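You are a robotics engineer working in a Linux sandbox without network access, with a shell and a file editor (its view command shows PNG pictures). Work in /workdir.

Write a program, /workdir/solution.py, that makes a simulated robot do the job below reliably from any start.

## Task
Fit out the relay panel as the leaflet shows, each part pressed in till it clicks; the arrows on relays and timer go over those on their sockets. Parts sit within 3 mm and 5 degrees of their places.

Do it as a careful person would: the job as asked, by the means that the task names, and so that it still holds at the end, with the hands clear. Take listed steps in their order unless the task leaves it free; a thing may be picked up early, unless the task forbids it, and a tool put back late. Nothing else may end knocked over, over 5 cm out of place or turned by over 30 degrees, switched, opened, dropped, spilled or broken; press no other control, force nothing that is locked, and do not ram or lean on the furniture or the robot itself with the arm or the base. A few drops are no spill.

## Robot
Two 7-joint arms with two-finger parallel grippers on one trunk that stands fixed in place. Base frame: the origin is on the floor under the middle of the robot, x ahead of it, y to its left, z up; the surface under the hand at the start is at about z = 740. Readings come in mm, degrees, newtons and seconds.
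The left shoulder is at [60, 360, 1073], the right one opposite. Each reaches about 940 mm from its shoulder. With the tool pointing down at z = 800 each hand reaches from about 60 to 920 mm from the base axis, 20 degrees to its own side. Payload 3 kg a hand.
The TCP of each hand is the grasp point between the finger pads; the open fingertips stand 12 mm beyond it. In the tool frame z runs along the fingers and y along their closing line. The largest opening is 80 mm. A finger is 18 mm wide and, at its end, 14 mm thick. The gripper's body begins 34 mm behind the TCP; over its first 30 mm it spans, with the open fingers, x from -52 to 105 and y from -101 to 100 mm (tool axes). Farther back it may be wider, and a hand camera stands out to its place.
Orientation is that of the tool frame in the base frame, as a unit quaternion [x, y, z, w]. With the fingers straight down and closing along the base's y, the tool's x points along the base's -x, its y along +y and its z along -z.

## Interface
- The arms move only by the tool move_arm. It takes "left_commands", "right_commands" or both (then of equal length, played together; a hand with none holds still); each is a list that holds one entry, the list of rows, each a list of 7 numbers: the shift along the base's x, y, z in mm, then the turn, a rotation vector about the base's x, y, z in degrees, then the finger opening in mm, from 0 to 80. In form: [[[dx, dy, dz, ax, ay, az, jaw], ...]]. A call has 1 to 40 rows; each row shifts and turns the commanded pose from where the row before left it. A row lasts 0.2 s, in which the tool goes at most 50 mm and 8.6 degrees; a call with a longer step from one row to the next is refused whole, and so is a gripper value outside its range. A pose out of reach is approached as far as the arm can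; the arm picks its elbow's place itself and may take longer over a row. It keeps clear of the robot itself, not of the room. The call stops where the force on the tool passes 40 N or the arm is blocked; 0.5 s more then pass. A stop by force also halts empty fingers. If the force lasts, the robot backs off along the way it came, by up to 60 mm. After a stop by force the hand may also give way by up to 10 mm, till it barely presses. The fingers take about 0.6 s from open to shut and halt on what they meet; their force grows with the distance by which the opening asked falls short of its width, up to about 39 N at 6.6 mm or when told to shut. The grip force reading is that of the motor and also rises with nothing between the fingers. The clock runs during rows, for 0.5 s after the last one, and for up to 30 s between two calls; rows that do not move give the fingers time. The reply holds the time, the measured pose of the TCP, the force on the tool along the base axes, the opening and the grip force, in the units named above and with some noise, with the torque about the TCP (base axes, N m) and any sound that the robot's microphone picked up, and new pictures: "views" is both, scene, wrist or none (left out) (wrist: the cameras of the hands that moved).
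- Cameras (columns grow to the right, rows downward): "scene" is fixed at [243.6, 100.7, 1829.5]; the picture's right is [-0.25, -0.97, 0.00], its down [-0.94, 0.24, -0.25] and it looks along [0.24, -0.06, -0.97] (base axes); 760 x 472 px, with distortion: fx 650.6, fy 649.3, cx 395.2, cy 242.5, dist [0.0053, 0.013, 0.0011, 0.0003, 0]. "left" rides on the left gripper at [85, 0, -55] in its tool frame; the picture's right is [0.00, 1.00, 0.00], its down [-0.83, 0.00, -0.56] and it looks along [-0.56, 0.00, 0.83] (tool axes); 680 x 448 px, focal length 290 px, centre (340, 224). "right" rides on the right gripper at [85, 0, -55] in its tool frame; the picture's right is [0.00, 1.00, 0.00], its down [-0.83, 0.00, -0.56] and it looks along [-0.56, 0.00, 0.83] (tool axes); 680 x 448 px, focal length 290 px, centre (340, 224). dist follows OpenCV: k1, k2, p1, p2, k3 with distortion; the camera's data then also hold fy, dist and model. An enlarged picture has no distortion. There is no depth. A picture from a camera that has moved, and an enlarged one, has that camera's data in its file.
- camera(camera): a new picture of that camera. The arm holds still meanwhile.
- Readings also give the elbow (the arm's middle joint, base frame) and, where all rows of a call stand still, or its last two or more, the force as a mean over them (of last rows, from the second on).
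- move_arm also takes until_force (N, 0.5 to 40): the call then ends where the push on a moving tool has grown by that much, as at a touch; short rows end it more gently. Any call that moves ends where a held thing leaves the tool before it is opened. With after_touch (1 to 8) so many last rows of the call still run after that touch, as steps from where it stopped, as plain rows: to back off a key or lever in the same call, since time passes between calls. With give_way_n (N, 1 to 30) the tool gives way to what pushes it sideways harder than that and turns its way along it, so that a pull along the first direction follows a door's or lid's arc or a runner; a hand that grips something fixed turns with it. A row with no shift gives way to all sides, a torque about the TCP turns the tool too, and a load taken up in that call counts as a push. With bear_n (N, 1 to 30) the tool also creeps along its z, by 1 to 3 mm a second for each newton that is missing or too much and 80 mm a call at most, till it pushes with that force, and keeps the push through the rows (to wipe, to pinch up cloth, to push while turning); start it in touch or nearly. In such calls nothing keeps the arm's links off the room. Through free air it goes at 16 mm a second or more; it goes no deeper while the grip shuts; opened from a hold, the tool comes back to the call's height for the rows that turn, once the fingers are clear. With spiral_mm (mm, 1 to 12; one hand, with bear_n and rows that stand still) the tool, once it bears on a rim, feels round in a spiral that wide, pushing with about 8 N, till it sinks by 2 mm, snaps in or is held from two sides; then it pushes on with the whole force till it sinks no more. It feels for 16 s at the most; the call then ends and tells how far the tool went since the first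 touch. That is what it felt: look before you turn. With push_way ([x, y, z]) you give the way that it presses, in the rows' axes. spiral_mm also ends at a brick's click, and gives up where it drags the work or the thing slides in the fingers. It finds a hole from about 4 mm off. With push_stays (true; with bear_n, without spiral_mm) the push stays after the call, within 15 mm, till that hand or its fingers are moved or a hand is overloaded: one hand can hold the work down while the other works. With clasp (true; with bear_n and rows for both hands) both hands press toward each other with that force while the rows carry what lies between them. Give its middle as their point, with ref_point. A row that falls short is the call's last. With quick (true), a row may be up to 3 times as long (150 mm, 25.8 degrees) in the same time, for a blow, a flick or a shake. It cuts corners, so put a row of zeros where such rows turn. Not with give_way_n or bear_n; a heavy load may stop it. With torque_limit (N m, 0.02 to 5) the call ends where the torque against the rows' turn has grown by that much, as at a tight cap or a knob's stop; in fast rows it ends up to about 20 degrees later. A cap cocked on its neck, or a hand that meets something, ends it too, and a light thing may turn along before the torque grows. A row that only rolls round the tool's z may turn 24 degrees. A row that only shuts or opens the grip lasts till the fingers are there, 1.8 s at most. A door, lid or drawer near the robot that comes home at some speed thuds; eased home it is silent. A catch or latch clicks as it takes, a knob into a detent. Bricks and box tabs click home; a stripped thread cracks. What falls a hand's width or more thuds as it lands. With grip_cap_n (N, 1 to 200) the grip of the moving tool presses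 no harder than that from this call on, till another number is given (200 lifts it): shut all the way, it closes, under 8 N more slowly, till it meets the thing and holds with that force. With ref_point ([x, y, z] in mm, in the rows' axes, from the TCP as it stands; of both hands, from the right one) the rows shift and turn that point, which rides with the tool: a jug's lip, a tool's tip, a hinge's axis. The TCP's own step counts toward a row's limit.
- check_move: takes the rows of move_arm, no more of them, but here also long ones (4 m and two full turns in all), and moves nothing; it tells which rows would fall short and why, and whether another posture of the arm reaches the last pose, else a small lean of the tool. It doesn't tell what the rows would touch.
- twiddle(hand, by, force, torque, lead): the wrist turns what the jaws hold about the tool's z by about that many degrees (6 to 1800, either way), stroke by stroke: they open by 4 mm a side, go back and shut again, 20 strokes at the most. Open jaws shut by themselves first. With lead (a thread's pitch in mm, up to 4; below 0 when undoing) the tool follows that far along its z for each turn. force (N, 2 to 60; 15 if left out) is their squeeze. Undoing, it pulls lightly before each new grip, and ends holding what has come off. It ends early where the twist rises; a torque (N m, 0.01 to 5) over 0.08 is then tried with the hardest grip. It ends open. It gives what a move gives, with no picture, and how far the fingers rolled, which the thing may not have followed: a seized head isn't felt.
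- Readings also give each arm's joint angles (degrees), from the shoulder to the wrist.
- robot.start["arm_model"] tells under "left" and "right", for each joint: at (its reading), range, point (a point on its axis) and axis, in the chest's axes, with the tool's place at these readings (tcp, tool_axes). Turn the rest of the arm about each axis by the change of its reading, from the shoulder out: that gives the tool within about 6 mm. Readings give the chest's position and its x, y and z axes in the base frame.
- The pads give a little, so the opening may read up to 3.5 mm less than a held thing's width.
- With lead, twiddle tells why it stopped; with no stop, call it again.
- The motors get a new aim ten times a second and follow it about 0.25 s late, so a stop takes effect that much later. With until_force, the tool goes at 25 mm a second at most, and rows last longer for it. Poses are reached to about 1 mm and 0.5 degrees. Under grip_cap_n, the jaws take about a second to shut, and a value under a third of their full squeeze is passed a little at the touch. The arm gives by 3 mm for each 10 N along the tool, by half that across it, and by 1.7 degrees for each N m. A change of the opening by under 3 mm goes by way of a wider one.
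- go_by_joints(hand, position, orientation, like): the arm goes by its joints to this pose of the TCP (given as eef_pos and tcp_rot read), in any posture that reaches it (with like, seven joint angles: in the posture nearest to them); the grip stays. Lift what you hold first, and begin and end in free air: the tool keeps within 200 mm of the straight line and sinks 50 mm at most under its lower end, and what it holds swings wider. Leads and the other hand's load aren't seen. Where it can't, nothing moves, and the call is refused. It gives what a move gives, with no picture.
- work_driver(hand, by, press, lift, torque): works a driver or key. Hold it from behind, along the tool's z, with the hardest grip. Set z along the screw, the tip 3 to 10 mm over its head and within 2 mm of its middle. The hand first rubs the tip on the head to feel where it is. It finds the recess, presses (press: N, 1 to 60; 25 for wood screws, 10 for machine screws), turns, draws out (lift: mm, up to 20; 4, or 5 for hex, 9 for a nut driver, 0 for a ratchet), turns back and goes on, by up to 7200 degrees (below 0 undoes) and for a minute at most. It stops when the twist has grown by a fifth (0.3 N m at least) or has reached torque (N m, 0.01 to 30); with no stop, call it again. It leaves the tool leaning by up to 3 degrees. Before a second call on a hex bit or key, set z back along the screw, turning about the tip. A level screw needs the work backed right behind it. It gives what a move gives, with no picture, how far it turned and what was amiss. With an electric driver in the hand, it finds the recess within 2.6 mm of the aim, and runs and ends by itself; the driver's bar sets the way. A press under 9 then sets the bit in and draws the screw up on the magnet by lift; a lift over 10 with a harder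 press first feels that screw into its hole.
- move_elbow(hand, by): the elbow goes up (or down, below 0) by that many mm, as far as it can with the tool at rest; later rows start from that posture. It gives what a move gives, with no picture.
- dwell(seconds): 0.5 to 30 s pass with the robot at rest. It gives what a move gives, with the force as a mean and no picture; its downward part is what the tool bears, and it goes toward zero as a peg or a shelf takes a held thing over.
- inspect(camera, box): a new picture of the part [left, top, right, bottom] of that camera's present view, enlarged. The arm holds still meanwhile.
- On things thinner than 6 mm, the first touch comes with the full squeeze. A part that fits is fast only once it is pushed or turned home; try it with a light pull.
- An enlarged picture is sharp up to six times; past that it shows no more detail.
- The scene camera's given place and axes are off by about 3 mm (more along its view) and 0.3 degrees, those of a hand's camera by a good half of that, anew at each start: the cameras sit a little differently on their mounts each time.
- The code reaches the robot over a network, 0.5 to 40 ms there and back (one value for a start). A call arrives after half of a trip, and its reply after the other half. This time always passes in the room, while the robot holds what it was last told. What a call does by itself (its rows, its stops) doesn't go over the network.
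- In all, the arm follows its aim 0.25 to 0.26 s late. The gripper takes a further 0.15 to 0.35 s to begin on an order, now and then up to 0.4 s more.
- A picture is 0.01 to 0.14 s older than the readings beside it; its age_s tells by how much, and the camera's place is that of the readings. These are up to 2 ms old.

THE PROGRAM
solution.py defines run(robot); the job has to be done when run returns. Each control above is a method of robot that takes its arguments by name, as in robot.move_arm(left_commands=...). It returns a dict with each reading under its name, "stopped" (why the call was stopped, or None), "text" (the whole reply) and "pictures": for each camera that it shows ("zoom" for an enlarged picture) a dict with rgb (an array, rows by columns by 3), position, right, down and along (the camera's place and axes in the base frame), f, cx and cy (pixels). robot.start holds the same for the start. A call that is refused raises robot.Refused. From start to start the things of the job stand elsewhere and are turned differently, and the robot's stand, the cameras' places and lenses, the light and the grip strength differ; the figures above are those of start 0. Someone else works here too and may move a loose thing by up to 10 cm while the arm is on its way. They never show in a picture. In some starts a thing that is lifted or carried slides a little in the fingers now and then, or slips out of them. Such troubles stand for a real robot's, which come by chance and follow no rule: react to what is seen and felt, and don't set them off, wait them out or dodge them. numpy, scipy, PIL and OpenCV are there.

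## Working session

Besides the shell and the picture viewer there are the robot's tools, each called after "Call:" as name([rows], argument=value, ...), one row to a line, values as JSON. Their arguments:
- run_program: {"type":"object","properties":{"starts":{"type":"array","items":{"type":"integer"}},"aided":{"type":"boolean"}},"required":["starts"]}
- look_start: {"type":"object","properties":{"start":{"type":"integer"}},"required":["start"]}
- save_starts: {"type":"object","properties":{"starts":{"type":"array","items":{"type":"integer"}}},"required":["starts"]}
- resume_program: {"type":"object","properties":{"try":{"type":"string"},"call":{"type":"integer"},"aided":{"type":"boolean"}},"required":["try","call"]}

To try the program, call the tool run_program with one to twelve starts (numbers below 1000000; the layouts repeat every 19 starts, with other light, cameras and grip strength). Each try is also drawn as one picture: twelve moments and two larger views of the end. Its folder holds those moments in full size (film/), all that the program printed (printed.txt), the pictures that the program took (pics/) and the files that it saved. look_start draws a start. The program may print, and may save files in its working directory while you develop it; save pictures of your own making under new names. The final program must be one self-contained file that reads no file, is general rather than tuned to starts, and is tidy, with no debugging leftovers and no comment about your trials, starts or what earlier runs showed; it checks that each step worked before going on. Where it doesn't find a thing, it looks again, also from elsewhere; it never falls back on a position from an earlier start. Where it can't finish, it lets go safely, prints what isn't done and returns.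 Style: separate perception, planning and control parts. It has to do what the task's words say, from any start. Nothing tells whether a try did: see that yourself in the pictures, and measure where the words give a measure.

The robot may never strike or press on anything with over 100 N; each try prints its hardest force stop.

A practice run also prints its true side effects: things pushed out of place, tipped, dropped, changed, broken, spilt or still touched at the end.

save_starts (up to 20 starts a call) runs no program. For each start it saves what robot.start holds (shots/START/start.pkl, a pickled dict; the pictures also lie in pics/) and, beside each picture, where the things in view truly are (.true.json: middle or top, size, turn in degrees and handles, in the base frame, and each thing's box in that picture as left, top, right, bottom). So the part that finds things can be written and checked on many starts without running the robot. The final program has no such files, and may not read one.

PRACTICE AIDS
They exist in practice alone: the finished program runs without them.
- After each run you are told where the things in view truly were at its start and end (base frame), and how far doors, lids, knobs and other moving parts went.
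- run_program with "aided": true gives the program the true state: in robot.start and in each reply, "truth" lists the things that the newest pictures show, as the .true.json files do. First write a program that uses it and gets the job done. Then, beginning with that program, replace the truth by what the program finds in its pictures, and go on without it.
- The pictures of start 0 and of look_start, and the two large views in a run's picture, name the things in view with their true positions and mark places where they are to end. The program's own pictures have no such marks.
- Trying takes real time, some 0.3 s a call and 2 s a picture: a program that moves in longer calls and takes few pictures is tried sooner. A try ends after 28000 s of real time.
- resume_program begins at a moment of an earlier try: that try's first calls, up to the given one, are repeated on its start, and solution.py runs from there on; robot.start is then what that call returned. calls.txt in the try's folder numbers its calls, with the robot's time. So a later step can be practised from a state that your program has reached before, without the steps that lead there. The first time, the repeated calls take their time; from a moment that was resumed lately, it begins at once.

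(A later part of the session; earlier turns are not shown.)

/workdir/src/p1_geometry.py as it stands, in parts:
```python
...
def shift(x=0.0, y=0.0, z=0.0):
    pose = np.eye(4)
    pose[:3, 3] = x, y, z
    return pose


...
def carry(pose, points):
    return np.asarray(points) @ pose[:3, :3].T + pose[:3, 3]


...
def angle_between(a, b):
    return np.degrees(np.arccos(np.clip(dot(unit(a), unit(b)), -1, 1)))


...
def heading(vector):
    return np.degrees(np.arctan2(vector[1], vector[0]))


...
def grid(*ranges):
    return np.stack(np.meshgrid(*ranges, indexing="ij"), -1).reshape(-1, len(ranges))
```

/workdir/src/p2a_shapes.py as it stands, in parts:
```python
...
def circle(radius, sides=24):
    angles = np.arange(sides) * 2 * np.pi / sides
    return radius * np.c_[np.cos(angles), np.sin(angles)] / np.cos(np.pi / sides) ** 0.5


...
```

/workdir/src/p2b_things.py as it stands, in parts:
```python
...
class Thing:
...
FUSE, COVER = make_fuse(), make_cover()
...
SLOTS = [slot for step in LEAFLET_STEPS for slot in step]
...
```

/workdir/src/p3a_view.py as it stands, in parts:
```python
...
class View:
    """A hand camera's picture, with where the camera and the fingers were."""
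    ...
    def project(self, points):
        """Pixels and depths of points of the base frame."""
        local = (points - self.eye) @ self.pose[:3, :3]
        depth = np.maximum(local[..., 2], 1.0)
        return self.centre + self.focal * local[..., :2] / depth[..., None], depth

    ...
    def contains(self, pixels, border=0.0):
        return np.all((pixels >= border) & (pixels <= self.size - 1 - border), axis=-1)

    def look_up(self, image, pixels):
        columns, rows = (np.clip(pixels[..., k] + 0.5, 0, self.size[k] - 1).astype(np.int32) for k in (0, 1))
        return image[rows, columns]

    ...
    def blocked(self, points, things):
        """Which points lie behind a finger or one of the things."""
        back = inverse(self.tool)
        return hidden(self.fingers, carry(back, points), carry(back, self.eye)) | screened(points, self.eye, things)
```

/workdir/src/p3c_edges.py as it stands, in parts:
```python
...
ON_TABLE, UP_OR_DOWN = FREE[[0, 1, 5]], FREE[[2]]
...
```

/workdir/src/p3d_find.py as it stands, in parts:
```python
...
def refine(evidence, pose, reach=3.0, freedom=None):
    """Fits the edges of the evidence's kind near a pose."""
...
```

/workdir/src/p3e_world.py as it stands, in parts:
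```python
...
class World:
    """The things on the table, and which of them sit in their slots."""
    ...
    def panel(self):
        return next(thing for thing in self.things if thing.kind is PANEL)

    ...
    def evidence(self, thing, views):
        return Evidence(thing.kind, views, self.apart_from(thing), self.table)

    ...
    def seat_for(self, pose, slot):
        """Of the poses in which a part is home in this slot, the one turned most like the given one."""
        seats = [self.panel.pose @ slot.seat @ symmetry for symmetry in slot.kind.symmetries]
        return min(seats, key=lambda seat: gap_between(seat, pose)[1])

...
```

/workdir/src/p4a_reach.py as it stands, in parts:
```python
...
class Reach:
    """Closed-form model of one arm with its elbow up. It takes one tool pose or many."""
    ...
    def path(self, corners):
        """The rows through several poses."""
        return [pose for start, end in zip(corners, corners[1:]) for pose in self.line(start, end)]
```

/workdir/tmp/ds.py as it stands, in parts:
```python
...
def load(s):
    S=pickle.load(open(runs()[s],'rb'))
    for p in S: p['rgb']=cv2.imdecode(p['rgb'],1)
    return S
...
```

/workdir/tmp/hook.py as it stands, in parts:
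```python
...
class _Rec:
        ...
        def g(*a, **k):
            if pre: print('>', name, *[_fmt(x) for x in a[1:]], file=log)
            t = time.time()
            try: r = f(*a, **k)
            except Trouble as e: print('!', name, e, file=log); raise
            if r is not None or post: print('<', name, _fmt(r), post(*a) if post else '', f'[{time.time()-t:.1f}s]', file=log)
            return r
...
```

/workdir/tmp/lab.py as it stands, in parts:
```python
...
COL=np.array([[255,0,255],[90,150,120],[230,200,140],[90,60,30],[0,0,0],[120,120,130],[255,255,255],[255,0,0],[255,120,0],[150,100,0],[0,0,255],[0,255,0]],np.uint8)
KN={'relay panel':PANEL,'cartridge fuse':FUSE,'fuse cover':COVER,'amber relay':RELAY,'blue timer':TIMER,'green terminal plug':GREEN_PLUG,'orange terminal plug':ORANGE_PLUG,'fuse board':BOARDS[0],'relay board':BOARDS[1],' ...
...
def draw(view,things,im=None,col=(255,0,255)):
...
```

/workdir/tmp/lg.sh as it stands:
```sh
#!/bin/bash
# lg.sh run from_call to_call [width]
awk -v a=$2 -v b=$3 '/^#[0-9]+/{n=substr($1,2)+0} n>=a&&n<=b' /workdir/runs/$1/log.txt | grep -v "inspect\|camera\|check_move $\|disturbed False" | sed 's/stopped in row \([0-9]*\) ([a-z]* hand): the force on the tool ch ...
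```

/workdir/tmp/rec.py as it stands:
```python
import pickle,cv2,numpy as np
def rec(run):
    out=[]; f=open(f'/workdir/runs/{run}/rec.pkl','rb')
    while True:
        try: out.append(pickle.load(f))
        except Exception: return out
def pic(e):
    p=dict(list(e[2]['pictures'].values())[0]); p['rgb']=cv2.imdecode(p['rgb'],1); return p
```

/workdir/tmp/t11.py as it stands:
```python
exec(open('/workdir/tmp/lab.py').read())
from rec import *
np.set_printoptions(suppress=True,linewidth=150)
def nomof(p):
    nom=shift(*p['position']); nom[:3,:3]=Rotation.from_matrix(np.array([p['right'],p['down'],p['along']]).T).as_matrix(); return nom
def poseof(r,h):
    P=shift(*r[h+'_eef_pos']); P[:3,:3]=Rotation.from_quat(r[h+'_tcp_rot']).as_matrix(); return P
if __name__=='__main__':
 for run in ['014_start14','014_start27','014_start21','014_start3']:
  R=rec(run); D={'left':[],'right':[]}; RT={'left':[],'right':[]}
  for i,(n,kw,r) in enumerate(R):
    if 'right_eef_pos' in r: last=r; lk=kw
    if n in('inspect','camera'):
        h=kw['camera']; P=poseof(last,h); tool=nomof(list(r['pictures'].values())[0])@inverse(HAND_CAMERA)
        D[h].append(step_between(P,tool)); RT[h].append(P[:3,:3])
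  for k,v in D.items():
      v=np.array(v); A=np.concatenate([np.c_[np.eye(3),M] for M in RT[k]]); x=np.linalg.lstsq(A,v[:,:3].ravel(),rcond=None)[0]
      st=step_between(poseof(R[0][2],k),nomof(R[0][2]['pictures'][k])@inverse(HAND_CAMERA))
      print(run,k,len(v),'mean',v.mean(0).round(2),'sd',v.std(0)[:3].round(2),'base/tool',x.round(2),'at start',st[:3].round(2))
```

```bash
cd /workdir; cat > tmp/moved.py <<'E'
import sys; sys.path.insert(0,'/workdir/tmp')
from rec import *
def truth(r):
    T=r.get('truth') or []; return T if isinstance(T,list) else sum([v['things'] if isinstance(v,dict) else v for v in T.values()],[])
for run in sys.argv[1:]:
    R=rec(run); last={}; print(run)
    for i,(n,kw,r) in enumerate(R):
        for t in truth(r):
            if t['name'] in('relay panel','fuse board','relay board','relay panel leaflet'):
                v=np.r_[t['centre'],t['yaw']]
                if t['name'] in last and np.abs(v-last[t['name']][1]).max()>1.5: print('  ',t['name'],last[t['name']][0],'->',i,last[t['name']][1],v)
                last[t['name']]=(i,v)
E
python3 tmp/moved.py 017_start{4,9,24,10,11,26}; tmp/lg.sh 017_start4 425 482 | grep -v "^#[0-9]* t[0-9]* [lr] n[0-9]* d.* uf0" | cut -c1-200
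```

```text
017_start4
   relay panel 91 -> 92 [533. -64. 759. -85.] [512. -42. 759. -85.]
017_start9
   relay panel 102 -> 104 [632.  44. 759. -99.] [602.  44. 759. -98.]
017_start24
017_start10
017_start11
017_start26
< examine S(fuse cover@[628.5, 172.7, 778.1]y-48.4t3.4 c0.84 e0.88)  [0.9s]
< study True  [9.9s]
< choose Move(fuse cover@[628.5, 172.7, 778.1]y-48.4t3.4 left grasp[0.0, 0.0, 22.0] lean0.0 w13.6 gap8.0 sk0 rel8.0 -> [503.6, 53.2, 779.3]y-84.7t0.0 fuse cover c0.1)  [16.0s]
< in_slot False [628.5, 172.7, 778.1]y-48.4t3.4 seat [503.6, 53.2, 779.3]y-84.7t0.0 [0.0s]
> pick Move(fuse cover@[628.5, 172.7, 778.1]y-48.4t3.4 left grasp[0.0, 0.0, 22.0] lean0.0 w13.6 gap8.0 sk0 rel8.0 -> [503.6, 53.2, 779.3]y-84.7t0.0 fuse cover c0.1)
< hover S(fuse cover@[628.6, 172.6, 778.1]y-48.4t3.4 c0.75 e0.86) from [628.5, 172.7, 778.1]y-48.4t3.4
#440 t604 l n2 d[0.1, -0.1, -5.0] uf5 -> [628.9, 173.0, 838.2] F[-0.2, -0.6, -0.3] w29.1 
#441 t606 l n6 d[-0.4, -0.4, -22.4] uf5 -> [628.1, 172.5, 816.2] F[0.0, -0.1, -0.2] w29.1 
#442 t608 l n8 d[-0.1, -0.2, -15.4] uf5 -> [627.8, 172.9, 800.4] F[0.1, 0.4, 0.0] w29.1 
#444 t611 l n8 d[0.0, 0.0, 22.0] uf20 -> [628.8, 172.3, 822.6] F[0.4, 0.0, -0.8] w13.7 
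#446 joints l -> [627.9, 172.1, 863.2] [17.9, 24.9, 0.9, 118.1, -5.7, 35.6, -115.2] None
#448 t617 l n4 d[0.0, -0.0, -16.1] uf6 -> [505.0, 53.2, 843.1] F[0.2, -0.1, -0.2] w13.7 
< fit_in_hand S(fuse cover@[504.7, 53.1, 820.5]y-84.6t0.1 c0.62 e0.90) from [504.8, 53.2, 820.5]y-84.6t0.1 [0.1s]
< refit_panel True panel@[512.1, -42.1, 740.0]y-84.6t0.0 [0.1s]
> choose_for_held fuse cover
< choose_for_held Move(fuse cover@[504.7, 53.1, 820.5]y-84.6t0.1 left grasp[-0.1, 0.6, 22.4] lean0.0 w13.6 gap0.0 sk0 rel8.0 -> [503.1, 53.5, 779.3]y-84.6t0.0 fuse cover c0.0)  [0.8s]
> press_in
#452 t619 l n2 d[-0.7, 0.4, -4.8] uf4 -> [503.6, 53.2, 839.5] F[-0.1, -0.3, -0.8] w13.7 
#453 t621 l n7 d[0.0, 0.1, -24.2] uf4 -> [503.4, 53.4, 814.2] F[-0.3, -0.8, -1.6] w13.7 
< fit_in_hand S(fuse cover@[503.2, 53.2, 791.9]y-84.7t0.1 c0.61 e0.92) from [503.1, 53.2, 791.8]y-84.7t0.1 [0.1s]
< refit_panel True panel@[512.1, -42.4, 740.0]y-84.7t0.0 [0.1s]
#456 t622 l n3 d[0.1, -0.2, -2.9] uf4 -> [503.7, 53.6, 811.3] F[0.8, 0.3, -0.4] w13.7 
#457 t628 l n21 d[0.0, 0.0, -16.2] uf16 -> [503.6, 53.4, 800.7] F[-0.1, 0.8, 0.3] w13.7 STOP21 heard: snap
< press_in True  [9.4s]
> let_go
#459 t632 l n11 d[0.0, 0.0, 42.0] uf6 -> [503.5, 53.1, 841.9] F[-0.3, -0.4, -0.7] w29.5 
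> confirm fuse cover@[503.0, 53.2, 778.4]y-84.6t0.0 fuse cover
> study fuse cover@[503.0, 53.2, 778.4]y-84.6t0.0
< study False  [4.4s]
! confirm the fuse cover is not home
PRINT fuse cover: the fuse cover is not home
> empty_hand
#463 t640 l n6 d[0.0, 0.0, 27.5] uf10 -> [503.6, 53.2, 869.7] F[0.0, -0.1, -0.4] w79.9 
> look_round [503.0, 53.2, 778.4]
#465 joints l -> [503.3, 53.5, 869.7] [33.1, 16.8, 1.6, 129.7, -0.5, 33.5, -139.7] None
#471 joints l -> [575.3, 161.6, 984.8] [22.3, 14.3, -0.2, 110.6, -3.5, 70.1, -11.0] None
< examine S(fuse cover@[1179.6, 287.3, 798.5]y-14.4t5.8 c0.38 e0.76)  [0.4s]
< find (S(fuse cover@[1179.6, 287.3, 798.5]y-14.4t5.8 c0.38 e0.76), [])  [0.6s]
< examine S(relay@[606.3, -455.4, 770.1]y-65.3t0.0 c0.89 e0.00)  [4.1s]
< examine S(relay@[604.3, -452.5, 772.4]y27.6t6.4 c0.87 e0.89)  [2.3s]
< find (S(relay@[604.3, -452.5, 772.4]y27.6t6.4 c0.87 e0.89), S(relay@[606.3, -455.4, 770.1]y-65.3t0.0 c0.89 e0.00))  [7.2s]
< update None leaflet@[924.4, -23.3, 740.0]y-87.3t0.0 | panel@[512.1, -42.5, 740.0]y-84.7t0.0 | relay board@[624.0, -339.8, 740.0]y-90.1t0.0 | fuse board@[624.4, 219.8, 740.0]y-90.0t0.0 | ti
> settle_doubts
> choose fuse cover
> study fuse cover@[1179.6, 287.3, 798.5]y-14.4t5.8
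< study False  [1.4s]
! choose the fuse cover is not where it was
PRINT fuse cover: the fuse cover is not where it was
> empty_hand
> look_round [1179.6, 287.3, 798.5]
```

```bash
cd /workdir; sed -n '/^#459 /,/^#466/p' runs/017_start4/log.txt | cut -c1-330; sed -n '/^#88 /,/^#93/p' runs/017_start4/log.txt | cut -c1-160;  sed -n '/^#101 /,/^#105/p' runs/017_start9/log.txt | cut -c1-160; grep "camera" runs/017_start4/log.txt | tail -5 | tr '\n' ' '
```

```text
#459 t632 l n11 d[0.0, 0.0, 42.0] uf6 -> [503.5, 53.1, 841.9] F[-0.3, -0.4, -0.7] w29.5 
> confirm fuse cover@[503.0, 53.2, 778.4]y-84.6t0.0 fuse cover
#460 inspect 
> study fuse cover@[503.0, 53.2, 778.4]y-84.6t0.0
#461 t634 l n3 d[0.0, 0.0, 0.0] uf0 -> [503.5, 53.0, 841.9] F[0.2, 0.0, 0.8] w79.9 
< study False  [4.4s]
! confirm the fuse cover is not home
PRINT fuse cover: the fuse cover is not home
> empty_hand
#462 t638 l n3 d[0.0, 0.0, 0.0] uf0 -> [503.5, 53.0, 841.9] F[0.0, 0.3, -0.1] w79.9 
#463 t640 l n6 d[0.0, 0.0, 27.5] uf10 -> [503.6, 53.2, 869.7] F[0.0, -0.1, -0.4] w79.9 
> look_round [503.0, 53.2, 778.4]
#464 check_move 
#465 joints l -> [503.3, 53.5, 869.7] [33.1, 16.8, 1.6, 129.7, -0.5, 33.5, -139.7] None
#466 t644 l n10 d[23.9, 36.0, 38.3] uf0 -> [527.2, 89.3, 908.4] F[1.4, 0.0, 0.3] w79.9 
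#88 check_move 
#89 t150 l n6 d[90.8, 79.7, 0.0] uf0 -> [693.1, 74.3, 893.0] F[-0.3, 0.2, -1.3] w80.0 
#90 inspect 
< examine S(fuse@[651.7, 93.4, 746.9]y-65.0t0.0 c0.81 e0.97)  [0.8s]
< study True  [14.7s]
#91 check_move 
< choose Move(fuse@[651.7, 93.4, 746.9]y-65.0t0.0 left grasp[0.0, 0.0, 6.5] lean0.0 w13.7 gap8.0 sk0 rel8.0 -> [524.8, 32.1, 773.0]y-85.0t0.0 middle fuse c0.0) 
< in_slot False [651.7, 93.4, 746.9]y-65.0t0.0 seat [524.8, 32.1, 773.0]y-85.0t0.0 [0.0s]
> pick Move(fuse@[651.7, 93.4, 746.9]y-65.0t0.0 left grasp[0.0, 0.0, 6.5] lean0.0 w13.7 gap8.0 sk0 rel8.0 -> [524.8, 32.1, 773.0]y-85.0t0.0 middle fuse c0.0)
#92 t154 l n8 d[-39.7, 18.4, -68.9] uf0 -> [652.3, 93.1, 823.5] F[0.3, 0.7, -0.2] w80.0 
#93 t156 l n6 d[0.0, 0.0, -28.6] uf6 -> [651.8, 92.7, 794.9] F[0.7, -0.2, -1.2] w80.0 
#101 t172 l n8 d[0.0, 0.0, 22.0] uf20 -> [507.7, 399.2, 785.1] F[0.5, -0.5, -0.1] w13.1 
#102 t174 l n4 d[0.0, 0.0, 40.3] uf0 -> [508.3, 398.1, 824.8] F[-0.5, 0.3, -0.5] w13.1 
INJECT fuse [621.1, 188.2, 824.7]
#104 t177 l n10 d[138.9, -260.7, -0.1] uf0 -> [621.1, 188.2, 824.7] F[0.6, -0.4, 0.1] w0.0 INJECTED slip
PRINT middle fuse: the hand was stopped on its way
> empty_hand
#105 t178 l n3 d[0.0, 0.0, 0.0] uf0 -> [621.1, 188.2, 824.7] F[-0.1, 0.3, -0.4] w0.0 
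#455 camera  #469 camera  #473 camera  #476 camera  #480 camera  
```

```bash
cd /workdir; cat > tmp/st.py <<'E'
exec(open('/workdir/tmp/t11.py').read().rsplit('if __name__',1)[0])
KINDS={k.name:k for k in KN.values()}
def truth(r):
    T=r.get('truth') or []; return T if isinstance(T,list) else sum([v['things'] if isinstance(v,dict) else v for v in T.values()],[])
def fmt(p): return f'{np.round(p[:3,3],1).tolist()}y{heading(p[:3,0]):.1f}t{angle_between(p[:3,2],Z):.1f}'
def fs(s): return f'{s.thing.kind.name}@{fmt(s.thing.pose)} c{s.colours:.2f} e{s.edges:.2f}'
class Run:
    def __init__(s,run):
        s.R=rec(run); s.states=[]; f=open(f'/workdir/runs/{run}/states.pkl','rb')
        while True:
            try: s.states.append(pickle.load(f))
            except Exception: break
    def state(s,n): return [st for _,st in s.states if st['n']<=n][-1]
    def world(s,n):
        st=s.state(n); w=World(); w.table=st['table']; w.things=[Thing(KINDS[k],p) for k,p in st['things']]
        w.seated={sl:w.things[st['seated'][sl.name]] for sl in SLOTS if sl.name in st['seated']}; w.mishaps=list(st['mishaps']); return w
    def reaches(s,n):
        r={h:Reach(h,s.R[0][2]['chest position']) for h in('left','right')}; r['right'].wall=s.state(n)['table'][:,1].min(); return r
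    def reading(s,n): return [e[2] for e in s.R[:n+1] if 'left_width' in e[2]][-1]
    def view(s,n):
        st=s.state(max(n,s.states[0][1]['n'])); h=s.R[n][1]['camera']; p=pic(s.R[n]); p['position']=p['position']+st['offsets'][h]
        v=View(p,s.reading(n)[h+'_width'],st['tones'][h],st['mounts'][h]); v.rgb=p['rgb']; return v
    def truth(s,n,name=''): return [(t['name'],t['centre'],t['yaw'],t['tilt']) for t in truth(s.R[n][2]) if name in t['name']]
def show(ims,cols=3,size=(510,336)):
    ims=[cv2.resize(np.asarray(i,np.uint8),size) for i in ims]
    while len(ims)%cols: ims.append(0*ims[0])
    cv2.imwrite('/workdir/tmp/m.png',np.vstack([np.hstack(ims[i:i+cols]) for i in range(0,len(ims),cols)])[...,::-1])
E
cat > /tmp/a.py <<'E'
exec(open('/workdir/tmp/st.py').read())
r=Run('017_start4'); w=r.world(460); part=w.things[-1]; v=r.view(460)
ev=w.evidence(part,[v]); g=refine(ev,w.seat_for(part.pose,SLOTS[3]),4.0,UP_OR_DOWN); print(fs(g), w.table.min(0), w.table.max(0))
print(r.truth(460,'cover'))
ims=[draw(v,[g.thing]),COL[ev.labels[0]]]
ims+=[draw(r.view(n),[Thing(COVER,shift(1179.6,287.3,798.5))]) for n in (469,)]
r=Run('017_start11'); print(r.truth(611,'relay')); ims+=[r.view(n).rgb for n in range(596,612) if r.R[n][0]=='inspect']
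show(ims)
E
OMP_NUM_THREADS=1 python3 /tmp/a.py; tmp/lg.sh 017_start11 583 612 | grep -v "^#[0-9]* t[0-9]* [lr] n[0-9]* d.* uf0" | cut -c1-200
```

```text
fuse cover@[503.1, 53.2, 778.2]y-84.7t0.0 c-0.59 e0.86 [ 426. -726.] [1197.  612.]
[('fuse cover', [503.0, 53.0, 779.0], 95.0, 0)]
[('relay panel', [640.0, -99.0, 759.0], -87.0, 0), ('amber relay', [676.0, -151.0, 787.0], -87.0, 0), ('amber relay', [673.0, -87.0, 787.0], -87.0, 0), ('amber relay', [637.0, -137.0, 783.0], 77.0, 111), ('relay panel leaflet', [971.0, -157.0, 873.0], -76.0, 0), ('relay board', [623.0, -384.0, 752.0], -89.0, 0)]
INJECT relay [632.2, -110.6, 895.5]
PRINT relay K3: the hand was stopped on its way
> empty_hand
> look_round [632.2, -110.6, 895.5]
#589 joints r -> [632.2, -110.8, 895.5] [21.0, 25.6, 2.6, 110.5, -1.3, 44.1, -51.0] None
< examine S(relay@[638.0, -137.0, 782.6]y9.6t110.3 c0.70 e0.87)  [3.5s]
< find (S(relay@[638.0, -137.0, 782.6]y9.6t110.3 c0.70 e0.87), [])  [3.7s]
< update None leaflet@[977.1, -160.8, 740.0]y-75.6t0.0 | panel@[640.2, -98.2, 740.0]y-87.3t0.0 | fuse board@[623.7, 170.4, 740.0]y-89.9t0.0 | relay board@[624.0, -383.7, 740.0]y-88.5t0.0 | t
> settle_doubts
> choose relay K3
> study relay@[638.0, -137.0, 782.6]y9.6t110.3
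< examine S(relay@[637.7, -137.2, 783.0]y76.6t110.8 c0.75 e0.90)  [2.8s]
< study True  [12.4s]
! choose no way is seen to bring a relay
PRINT relay K3: no way is seen to bring a relay
> empty_hand
> look_round [638.0, -137.0, 782.6]
```

View /workdir/tmp/m.png

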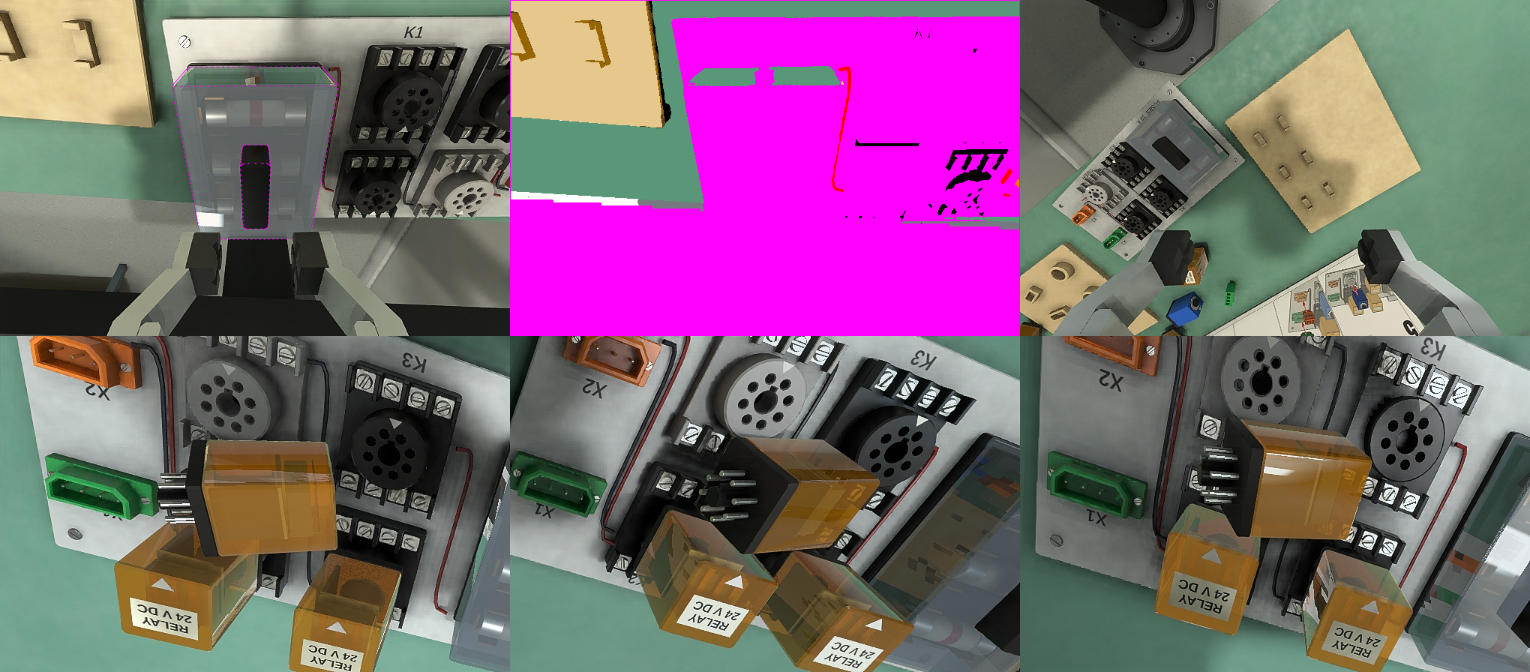

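```bash
cd /workdir; cat > tmp/l2.sh <<'E'
#!/bin/bash
/workdir/tmp/lg.sh $1 $2 $3 400 | grep -v "^#[0-9]* t[0-9]* [lr] n[0-9]* d.* uf0 [^S]*$\|joints\|settle_doubts\|in_slot False\|< choose Move\|> choose\|< update\|refit_panel True\|empty_hand\|< study True\|< find" | sed 's/ from \[.*//; s/ \[[0-9.]*s\]//' | cut -c1-${4:-175}
E
chmod +x tmp/l2.sh; tmp/l2.sh 017_start24 356 430; echo ....; tmp/l2.sh 017_start10 935 952;  echo ....; tmp/l2.sh 017_start10 812 822; echo ...; tmp/l2.sh 017_start9 674 683; echo ...; tmp/l2.sh 017_start10 477 482; grep -c INJECT\  runs/017_*/log.txt
```

```text
PRINT front fuse: the hand was stopped on its way
#358 t552 l n10 d[0.0, 0.0, 45.2] uf10 -> [622.6, 257.0, 870.6] F[-0.3, 0.8, 0.2] w0.1 
> look_round [622.8, 257.2, 824.8]
< examine S(fuse@[685.9, 311.0, 747.2]y65.4t0.0 c0.81 e0.82) 
> study fuse@[685.9, 311.0, 747.2]y65.4t0.0
< examine S(fuse@[686.4, 310.7, 746.9]y65.1t0.0 c0.80 e0.95) 
> pick Move(fuse@[686.4, 310.7, 746.9]y65.1t0.0 left grasp[4.0, 0.0, 6.5] lean0.0 w13.7 gap8.0 sk0 rel3.0 -> [484.4, 140.1, 773.0]y88.2t0.0 front fuse c4.3)
#387 t589 l n6 d[0.0, 0.0, -28.6] uf6 -> [686.8, 313.0, 796.1] F[-0.2, 0.5, 0.3] w80.0 
< hover S(fuse@[688.9, 312.3, 746.9]y64.7t0.0 c-0.71 e0.06)
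! pick things do not lie as they did
PRINT front fuse: things do not lie as they did
#391 t596 l n15 d[0.0, 0.0, 74.4] uf10 -> [686.6, 312.7, 870.7] F[0.4, 0.3, 0.3] w29.5 
> look_round [686.4, 310.7, 746.9]
< examine S(fuse@[689.8, 241.7, 746.6]y-114.0t0.0 c0.83 e0.78) 
> study fuse@[689.8, 241.7, 746.6]y-114.0t0.0
< examine S(fuse@[690.1, 241.3, 746.9]y-113.6t0.0 c0.79 e0.95) 
> pick Move(fuse@[690.1, 241.3, 746.9]y-113.6t0.0 left grasp[0.0, -3.8, 9.2] lean22.5 w51.0 gap8.0 sk0 rel8.0 -> [735.0, 351.0, 747.2]y-120.0t0.0 None c22.2)
#423 t638 l n6 d[0.0, 0.0, -28.4] uf6 -> [687.0, 243.0, 798.7] F[-0.4, -0.4, -0.6] w80.0 
< hover S(fuse@[690.4, 241.0, 746.9]y-113.5t0.0 c0.69 e0.75)
#426 t640 l n2 d[0.2, -0.3, -5.2] uf5 -> [686.4, 242.8, 793.2] F[-0.2, 1.1, 0.8] w66.9 
#427 t642 l n6 d[0.1, -0.1, -22.0] uf5 -> [686.1, 242.2, 771.2] F[0.0, 0.3, 0.5] w66.9 
#428 t644 l n8 d[0.2, 0.1, -15.0] uf5 -> [686.4, 242.3, 761.3] F[-1.3, 0.8, 1.9] w66.9 STOP8n
! pick the fingers met something above the fuse
PRINT front fuse: the fingers met something above the fuse
#430 t650 l n22 d[0.0, 0.0, 108.7] uf10 -> [686.1, 243.2, 868.7] F[0.8, -0.6, 0.3] w66.9 
> look_round [690.1, 241.3, 746.9]
....
< examine S(green plug@[502.0, -67.7, 754.6]y-50.0t0.0 c0.65 e0.95) 
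> pick Move(green plug@[502.0, -67.7, 754.6]y-50.0t0.0 right grasp[0.0, 0.0, 13.0] lean0.0 w32.1 gap8.0 sk0 rel8.0 -> [798.0, -207.0, 754.3]y-120.0t0.0 None c14.3)
#939 t1447 r n3 d[0.0, 0.0, -14.4] uf6 -> [503.5, -68.0, 810.3] F[0.2, -0.7, 0.5] w79.8 
< hover S(green plug@[502.0, -67.6, 754.6]y-49.7t0.0 c0.88 e0.89)
#942 t1450 r n2 d[-0.5, 0.2, -5.2] uf5 -> [502.0, -67.7, 804.9] F[-0.1, 0.3, -0.2] w47.7 
#943 t1451 r n6 d[-0.0, 0.0, -22.1] uf5 -> [501.7, -67.8, 782.5] F[-0.1, -0.6, 0.3] w47.7 
#944 t1454 r n8 d[0.1, 0.1, -15.0] uf5 -> [501.8, -67.8, 766.9] F[0.1, -0.3, 0.1] w47.7 
#946 t1457 r n8 d[0.0, 0.0, 22.0] uf20 -> [502.3, -67.4, 789.2] F[0.1, -0.2, -0.4] w32.2 
#951 t1465 r n12 d[0.0, -0.0, -60.0] uf6 -> [797.4, -208.1, 869.5] F[0.1, 0.3, -0.5] w0.2 stopped in row 1 (right hand): the held thing left the tool; the commanded pose is no
PRINT green plug X1: the hand met something on its way down
....
#816 t1258 r n9 d[0.0, -0.0, -44.4] uf6 -> [601.0, -68.6, 852.5] F[0.2, -0.1, -0.1] w33.6 
< fit_in_hand S(timer@[601.0, -67.9, 832.3]y-89.1t0.2 c0.71 e0.93)
< choose_for_held Move(timer@[601.0, -67.9, 832.3]y-89.1t0.2 right grasp[0.7, 0.0, 20.0] lean0.0 w34.0 gap0.0 sk0 rel8.0 -> [601.2, -68.4, 789.3]y-89.2t0.0 timer c0.0) 
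> press_in
#820 t1260 r n2 d[0.3, -0.2, -5.6] uf4 -> [601.2, -68.5, 846.3] F[1.1, 0.4, -0.7] w33.6 
#821 t1261 r n5 d[0.0, -0.2, -17.0] uf4 -> [602.9, -69.9, 832.4] F[3.2, 1.0, -1.8] w12.3 STOP5 heard: snap
< press_in False 
PRINT timer: the timer is not in the fingers
...
#674 t1008 r n8 d[0.0, 0.0, 22.0] uf20 -> [727.4, -226.5, 815.5] F[-0.8, 0.6, -1.2] w33.5 
#677 t1014 r n9 d[0.0, -0.0, -44.4] uf6 -> [560.6, -4.3, 851.6] F[0.0, -0.6, -1.0] w33.5 
< fit_in_hand S(timer@[560.8, -4.8, 832.2]y-98.4t0.2 c0.76 e0.96)
< choose_for_held Move(timer@[560.8, -4.8, 832.2]y-98.4t0.2 right grasp[-0.6, -0.2, 19.5] lean0.0 w34.0 gap0.0 sk0 rel8.0 -> [560.5, -4.6, 789.3]y-98.2t0.0 timer c0.0) 
> press_in
#681 t1016 r n2 d[-0.2, 0.3, -5.3] uf4 -> [561.2, -3.5, 846.9] F[0.5, -0.8, -0.9] w33.5 
#682 t1018 r n5 d[-0.2, -0.1, -17.3] uf4 -> [562.1, -3.6, 830.9] F[4.9, 2.4, -1.1] w12.7 STOP5 heard: snap
< press_in False 
PRINT timer: the timer is not in the fingers
...
< hover S(relay@[528.4, -346.8, 781.0]y119.5t0.0 c-0.49 e0.25)
! pick things do not lie as they did
PRINT relay K3: things do not lie as they did
runs/017_start10/log.txt:7
runs/017_start11/log.txt:3
runs/017_start24/log.txt:7
runs/017_start26/log.txt:5
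runs/017_start4/log.txt:4
runs/017_start9/log.txt:4
```

```bash
cd /workdir; tmp/lg.sh 017_start10 821 850 200 | head -24; python3 - <<'E'
import sys; sys.path.insert(0,'/workdir/tmp')
exec(open('/workdir/tmp/st.py').read())
for run,ns in (('017_start10',(821,)),('017_start9',(682,))):
    r=Run(run)
    for n in ns:
        print([l for l in r.R[n][2]['text'].split('\n') if l.startswith(('heard','stopped')) or 'grip' in l])
        for k in range(n-4,n+12): print(k,r.R[k][0],r.truth(k,'timer'),r.truth(k,'relay panel')[:1])
E
```

```text
#821 t1261 r n5 d[0.0, -0.2, -17.0] uf4 -> [602.9, -69.9, 832.4] F[3.2, 1.0, -1.8] w12.3 STOP5 heard: snap
< press_in False  [2.7s]
PRINT timer: the timer is not in the fingers
> empty_hand
#822 t1263 r n3 d[0.0, 0.0, 0.0] uf0 -> [602.9, -69.9, 832.4] F[4.2, 0.5, -2.4] w12.3 
> choose_for_held None
< choose_for_held Move(timer@[601.0, -67.9, 832.3]y-89.1t0.2 right grasp[0.7, 0.0, 20.0] lean0.0 w34.0 gap0.0 sk0 rel8.0 -> [780.0, -135.0, 773.7]y150.0t0.0 None c0.0)  [6.3s]
#824 t1268 r n5 d[0.0, 0.0, 63.4] uf0 -> [600.1, -68.3, 896.7] F[0.6, -0.3, -0.7] w12.3  heard: pop
#825 t1270 r n8 d[58.8, -21.6, -0.0] uf0 -> [659.9, -91.0, 896.0] F[0.4, -0.5, -0.9] w12.3 
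INJECT timer [714.3, -111.0, 896.7]
#827 t1273 r n8 d[58.8, -21.6, -0.0] uf0 -> [714.3, -111.0, 896.7] F[-0.8, -0.2, -0.3] w0.0 INJECTED slip
> look_round [714.3, -111.0, 896.7]
#828 t1275 r n3 d[0.0, 0.0, 0.0] uf0 -> [714.3, -111.0, 896.8] F[-0.4, 0.0, -0.3] w79.5 
#830 joints r -> [714.8, -110.9, 897.1] [20.8, 37.5, 0.0, 90.1, -0.1, 52.3, 7.4] None
#831 t1279 r n7 d[-48.2, 120.7, 88.2] uf0 -> [665.9, 10.0, 984.3] F[0.3, 0.4, -0.8] w79.5 
#834 t1282 r n9 d[92.5, -243.0, 0.0] uf0 -> [759.3, -234.5, 983.8] F[-0.6, 0.0, 0.5] w79.5 
#837 t1284 r n7 d[-36.3, 94.9, 5.1] uf0 -> [722.9, -138.2, 990.5] F[0.0, -0.1, 0.2] w79.5 
#838 t1286 r n7 d[-36.3, 94.9, 5.1] uf0 -> [687.3, -43.7, 993.4] F[0.0, -0.8, -0.6] w79.5 
#841 t1289 r n8 d[-37.3, -53.4, 1.4] uf0 -> [649.0, -97.3, 996.1] F[-0.2, -0.2, 0.3] w79.5 
#842 t1291 r n8 d[-37.3, -53.4, 1.4] uf0 -> [611.6, -150.0, 997.9] F[-0.8, -0.2, 0.4] w79.5 
< examine S(timer@[746.6, -137.5, 756.4]y-98.6t90.0 c0.90 e0.85)  [3.5s]
< find (S(timer@[746.6, -137.5, 756.4]y-98.6t90.0 c0.90 e0.85), [])  [3.7s]
< examine S(green plug@[503.0, -67.5, 753.9]y-50.4t4.0 c0.22 e0.81)  [1.8s]
< find (S(green plug@[503.0, -67.5, 753.9]y-50.4t4.0 c0.22 e0.81), [])  [2.0s]
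['left_gripper_force: 0.1', 'right_gripper_force: 35.5', 'heard: snap', "stopped in row 5 (right hand): the force on the tool changed by as much as was asked; the commanded pose now lies on the row's line, as far along as the tool got"]
817 inspect [('blue timer', [601.0, -68.0, 832.0], -89.0, 0)] [('relay panel', [634.0, -14.0, 759.0], -89.0, 0)]
818 camera [('blue timer', [601.0, -68.0, 832.0], -89.0, 0)] [('relay panel', [634.0, -14.0, 759.0], -89.0, 0)]
819 check_move [('blue timer', [601.0, -68.0, 832.0], -89.0, 0)] [('relay panel', [634.0, -14.0, 759.0], -89.0, 0)]
820 move_arm [('blue timer', [601.0, -68.0, 826.0], -89.0, 0)] [('relay panel', [634.0, -14.0, 759.0], -89.0, 0)]
821 move_arm [('blue timer', [600.0, -69.0, 789.0], -90.0, 0)] [('relay panel', [633.0, -14.0, 759.0], -90.0, 0)]
822 move_arm [('blue timer', [600.0, -69.0, 789.0], -90.0, 0)] [('relay panel', [633.0, -14.0, 759.0], -90.0, 0)]
823 check_move [('blue timer', [600.0, -69.0, 789.0], -90.0, 0)] [('relay panel', [633.0, -14.0, 759.0], -90.0, 0)]
824 move_arm [('blue timer', [597.0, -67.0, 853.0], -90.0, 0)] [('relay panel', [633.0, -15.0, 759.0], -90.0, 0)]
825 move_arm [('blue timer', [658.0, -88.0, 853.0], -130.0, 0)] [('relay panel', [633.0, -15.0, 759.0], -90.0, 0)]
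826 filler [] []
827 move_arm [('blue timer', [746.0, -138.0, 757.0], -168.0, 90)] [('relay panel', [633.0, -15.0, 759.0], -90.0, 0)]
828 move_arm [('blue timer', [746.0, -138.0, 757.0], -168.0, 90)] [('relay panel', [633.0, -15.0, 759.0], -90.0, 0)]
829 check_move [('blue timer', [746.0, -138.0, 757.0], -168.0, 90)] [('relay panel', [633.0, -15.0, 759.0], -90.0, 0)]
830 go_by_joints [('blue timer', [746.0, -138.0, 757.0], -168.0, 90)] [('relay panel', [633.0, -15.0, 759.0], -90.0, 0)]
831 move_arm [('blue timer', [746.0, -138.0, 757.0], -168.0, 90)] [('relay panel', [633.0, -15.0, 759.0], -90.0, 0)]
832 camera [('blue timer', [746.0, -138.0, 757.0], -168.0, 90)] [('relay panel', [633.0, -15.0, 759.0], -90.0, 0)]
['left_gripper_force: 0.0', 'right_gripper_force: 24.9', 'heard: snap', "stopped in row 5 (right hand): the force on the tool changed by as much as was asked; the commanded pose now lies on the row's line, as far along as the tool got"]
678 inspect [('blue timer', [560.0, -5.0, 832.0], -98.0, 1)] [('relay panel', [602.0, 44.0, 759.0], -98.0, 0)]
679 camera [('blue timer', [560.0, -5.0, 832.0], -98.0, 1)] [('relay panel', [602.0, 44.0, 759.0], -98.0, 0)]
680 check_move [('blue timer', [560.0, -5.0, 833.0], -98.0, 1)] [('relay panel', [602.0, 44.0, 759.0], -98.0, 0)]
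681 move_arm [('blue timer', [561.0, -4.0, 828.0], -98.0, 1)] [('relay panel', [602.0, 44.0, 759.0], -98.0, 0)]
682 move_arm [('blue timer', [559.0, -5.0, 789.0], -98.0, 1)] [('relay panel', [601.0, 44.0, 759.0], -99.0, 0)]
683 move_arm [('blue timer', [559.0, -5.0, 789.0], -98.0, 1)] [('relay panel', [601.0, 44.0, 759.0], -99.0, 0)]
684 check_move [('blue timer', [559.0, -5.0, 789.0], -98.0, 1)] [('relay panel', [601.0, 44.0, 759.0], -99.0, 0)]
685 move_arm [('blue timer', [558.0, -4.0, 853.0], -98.0, 1)] [('relay panel', [600.0, 43.0, 759.0], -99.0, 0)]
686 go_by_joints [('blue timer', [559.0, -4.0, 853.0], -98.0, 1)] [('relay panel', [600.0, 43.0, 759.0], -99.0, 0)]
687 move_arm [('blue timer', [769.0, -243.0, 853.0], -120.0, 1)] [('relay panel', [600.0, 43.0, 759.0], -99.0, 0)]
688 move_arm [('blue timer', [769.0, -242.0, 794.0], -120.0, 1)] [('relay panel', [600.0, 43.0, 759.0], -99.0, 0)]
689 move_arm [('blue timer', [769.0, -242.0, 788.0], -120.0, 1)] [('relay panel', [600.0, 43.0, 759.0], -99.0, 0)]
690 move_arm [('blue timer', [768.0, -243.0, 774.0], -120.0, 1)] [('relay panel', [600.0, 43.0, 759.0], -99.0, 0)]
691 move_arm [('blue timer', [768.0, -243.0, 774.0], -120.0, 1)] [('relay panel', [600.0, 43.0, 759.0], -99.0, 0)]
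692 move_arm [('blue timer', [768.0, -243.0, 774.0], -120.0, 0)] [('relay panel', [600.0, 43.0, 759.0], -99.0, 0)]
693 move_arm [('blue timer', [768.0, -243.0, 774.0], -120.0, 0)] [('relay panel', [600.0, 43.0, 759.0], -99.0, 0)]
```

```bash
cd /workdir; for r in 24 10; do grep "^> pick\|^PRINT\|^INJECT" runs/017_start$r/log.txt | sed 's/> pick Move(//; s/grasp\[[^]]*\]//' | cut -c1-150 | tail -$((r==24?42:1)); done
```

```text
INJECT fuse [622.8, 257.2, 824.8]
PRINT front fuse: the hand was stopped on its way
fuse@[686.4, 310.7, 746.9]y65.1t0.0 left  lean0.0 w13.7 gap8.0 sk0 rel3.0 -> [484.4, 140.1, 773.0]y88.2t0.0 front fuse c4.3)
PRINT front fuse: things do not lie as they did
fuse@[690.1, 241.3, 746.9]y-113.6t0.0 left  lean22.5 w51.0 gap8.0 sk0 rel8.0 -> [735.0, 351.0, 747.2]y-120.0t0.0 None c22.2)
PRINT front fuse: the fingers met something above the fuse
fuse@[689.9, 241.6, 747.0]y-113.7t0.0 left  lean22.5 w13.7 gap8.0 sk0 rel8.0 -> [735.0, 351.0, 747.2]y-120.0t0.0 None c26.5)
fuse@[732.7, 351.7, 747.3]y-120.1t0.0 left  lean0.0 w13.7 gap8.0 sk0 rel2.0 -> [484.4, 140.0, 773.0]y-91.7t0.0 front fuse c5.0)
PRINT front fuse: home
fuse cover@[524.9, 437.4, 772.5]y71.9t9.0 left  lean0.0 w13.6 gap8.0 sk0 rel8.0 -> [517.1, 139.5, 779.3]y88.3t0.0 fuse cover c1.2)
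PRINT fuse cover: home
relay@[631.5, -146.6, 771.0]y-141.0t0.0 left  lean0.0 w34.0 gap8.0 sk0 rel8.0 -> [548.8, 52.2, 787.0]y-91.7t0.0 relay K1 c0.0)
PRINT relay K1: home
relay@[381.4, -234.4, 781.1]y57.8t0.0 left  lean0.0 w34.0 gap8.0 sk0 rel8.0 -> [546.2, -11.9, 787.0]y-91.7t0.0 relay K2 c1.5)
INJECT relay [466.9, -119.7, 871.8]
PRINT relay K2: the hand was stopped on its way
relay@[337.9, -78.7, 756.4]y-144.9t90.0 right  lean112.5 w34.0 gap8.0 sk0 rel8.0 -> [672.0, -306.0, 757.0]y0.0t90.0 None c31.4)
relay@[672.8, -304.0, 756.4]y60.3t90.0 right  lean56.3 w34.0 gap8.0 sk0 rel8.0 -> [618.0, -414.0, 771.4]y-120.0t0.0 None c15.6)
relay@[617.7, -413.5, 770.7]y150.0t0.0 right  lean0.0 w34.0 gap8.0 sk0 rel8.0 -> [546.0, -11.0, 787.0]y-91.7t0.0 relay K2 c0.0)
PRINT relay K2: home
relay@[397.9, -93.9, 756.6]y62.6t90.0 left  lean90.0 w34.0 gap8.0 sk0 rel8.0 -> [672.0, 279.0, 757.0]y-165.0t90.0 None c28.3)
relay@[672.0, 278.9, 756.8]y-93.1t90.0 left  lean45.0 w34.0 gap8.0 sk0 rel8.0 -> [672.0, 342.0, 771.4]y-120.0t0.0 None c15.6)
relay@[672.4, 341.9, 770.5]y60.0t0.0 left  lean0.0 w34.0 gap8.0 sk0 rel8.0 -> [480.1, 54.6, 787.0]y-91.8t0.0 relay K3 c0.0)
INJECT relay [548.6, 156.3, 879.5]
PRINT relay K3: the hand was stopped on its way
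relay@[622.0, 218.5, 756.7]y-70.7t90.0 left  lean45.0 w34.0 gap3.0 sk0 rel8.0 -> [672.0, 405.0, 771.4]y-120.0t0.0 None c19.8)
relay@[671.9, 405.5, 770.2]y-119.9t0.0 left  lean0.0 w34.0 gap8.0 sk0 rel8.0 -> [480.2, 54.5, 787.0]y-91.7t0.0 relay K3 c0.0)
PRINT relay K3: home
timer@[324.7, -11.9, 773.0]y-167.5t0.0 left  lean0.0 w34.0 gap8.0 sk0 rel8.0 -> [477.8, -9.5, 789.3]y-91.6t0.0 timer c0.0)
INJECT timer [395.0, -10.6, 865.7]
PRINT timer: the hand was stopped on its way
timer@[363.6, -12.2, 773.0]y-147.9t0.0 left  lean0.0 w34.0 gap8.0 sk0 rel8.0 -> [477.5, -8.7, 789.3]y-91.8t0.0 timer c0.0)
PRINT timer: home
green plug@[461.2, -373.9, 747.4]y-160.8t90.0 right  lean56.3 w32.1 gap8.0 sk0 rel8.0 -> [627.0, -414.0, 754.3]y120.0t0.0 None c19.0)
green plug@[627.6, -413.0, 754.0]y120.5t0.0 right  lean0.0 w15.0 gap8.0 sk0 rel8.0 -> [539.7, -72.8, 768.3]y-91.8t0.0 green plug X1 c1.5)
PRINT green plug X1: home
orange plug@[544.9, -326.5, 764.1]y43.1t0.0 right  lean11.3 w15.0 gap8.0 sk0 rel8.0 -> [479.4, -71.0, 768.3]y-91.8t0.0 orange plug X2 c6.1)
INJECT orange plug [524.9, -247.1, 838.9]
PRINT orange plug X2: the hand was stopped on its way
orange plug@[530.9, -277.4, 764.3]y17.5t0.0 right  lean11.3 w15.0 gap8.0 sk0 rel8.0 -> [479.7, -70.6, 768.3]y-91.9t0.0 orange plug X2 c6.8)
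PRINT orange plug X2: home
PRINT All parts are home.
PRINT All parts are home.
```

```bash
cd /workdir; cat > /tmp/a.py <<'E'
exec(open('/workdir/tmp/st.py').read())
for run in (4,9,10,11,24,26):
    r=Run(f'017_start{run}'); out={}
    for n,e in enumerate(r.R):
        if e[0]!='camera' or n<100: continue
        st=r.state(n)
        if 'fuse cover' not in st['seated']: continue
        w=r.world(n); v=r.view(n); h=e[1]['camera']
        if len(out.get((h,'cover'),[]))>5: continue
        L=np.log(cv2.GaussianBlur(v.rgb.astype(np.float32),(0,0),.7)+4)-st['tones'][h]
        cov=w.seated[SLOTS[3]]
        for name,pts in (('cover',carry(cov.pose,np.c_[grid(np.r_[-30:-12:4,14:31:4],np.arange(-44,45,6)),np.full(150,8.7)])),('plate',carry(w.panel.pose,np.c_[grid(np.arange(-40,140,4),[-69,69]),np.full(90,6.6)])),('tsock',carry(w.panel.pose,np.c_[circle(13)+[54,-34],np.full(24,27.6)]))):
            if name=='tsock' and 'timer' in st['seated']: continue
            px=v.project(pts)[0]; ok=v.contains(px,3)&~v.blocked(pts,[t for t in w.things if not t.kind.flat and (t is not cov or name!='cover')])
            c=v.look_up(L,px[ok]); out.setdefault((h,name),[]).append(np.c_[c[:,0]-c[:,1],c[:,2]-c[:,1],c[:,1]])
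    for h in ('left','right'):
        print(run,h,*[f"{k} {np.percentile(np.concatenate(out[h,k]),[10,50,90],axis=0).T.round(2).tolist()}" for k in ('cover','plate') if (h,k) in out and len(np.concatenate(out[h,k]))])
E
OMP_NUM_THREADS=1 python3 /tmp/a.py
```

```text
4 left
4 right
9 left plate [[0.3, 0.31, 0.32], [0.1, 0.12, 0.13], [-0.23, 0.12, 0.26]]
9 right cover [[0.22, 0.25, 0.28], [0.16, 0.18, 0.2], [-0.39, -0.24, -0.11]] plate [[0.3, 0.31, 0.32], [0.13, 0.14, 0.14], [0.01, 0.33, 0.45]]
10 left cover [[0.21, 0.25, 0.27], [0.15, 0.18, 0.19], [-0.51, -0.4, -0.17]] plate [[0.29, 0.3, 0.32], [0.07, 0.1, 0.12], [-1.06, -0.47, 0.09]]
10 right cover [[0.2, 0.25, 0.29], [0.15, 0.17, 0.2], [-0.49, -0.37, -0.21]] plate [[0.29, 0.3, 0.31], [0.11, 0.13, 0.14], [-0.23, 0.25, 0.36]]
11 left plate [[0.29, 0.3, 0.31], [0.09, 0.11, 0.12], [-0.7, -0.47, 0.16]]
11 right cover [[0.25, 0.26, 0.32], [0.13, 0.16, 0.18], [-1.05, -0.26, 0.04]] plate [[0.3, 0.31, 0.31], [0.12, 0.13, 0.13], [0.05, 0.33, 0.44]]
24 left cover [[0.21, 0.26, 0.32], [0.13, 0.16, 0.18], [-1.15, -0.32, -0.09]] plate [[0.3, 0.31, 0.38], [0.01, 0.11, 0.12], [-1.13, -0.04, 0.22]]
24 right cover [[0.26, 0.33, 0.67], [-0.43, 0.02, 0.19], [-1.6, -0.31, -0.08]] plate [[0.3, 0.31, 0.47], [-0.15, 0.13, 0.15], [-0.77, 0.12, 0.46]]
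26 left cover [[0.23, 0.26, 0.31], [0.13, 0.16, 0.18], [-0.39, -0.3, 0.05]] plate [[0.3, 0.31, 0.33], [0.09, 0.1, 0.11], [-0.44, -0.02, 0.27]]
26 right cover [[0.19, 0.24, 0.3], [0.13, 0.16, 0.18], [-0.91, -0.15, -0.03]] plate [[0.3, 0.31, 0.32], [0.1, 0.12, 0.13], [-0.03, 0.37, 0.48]]
```

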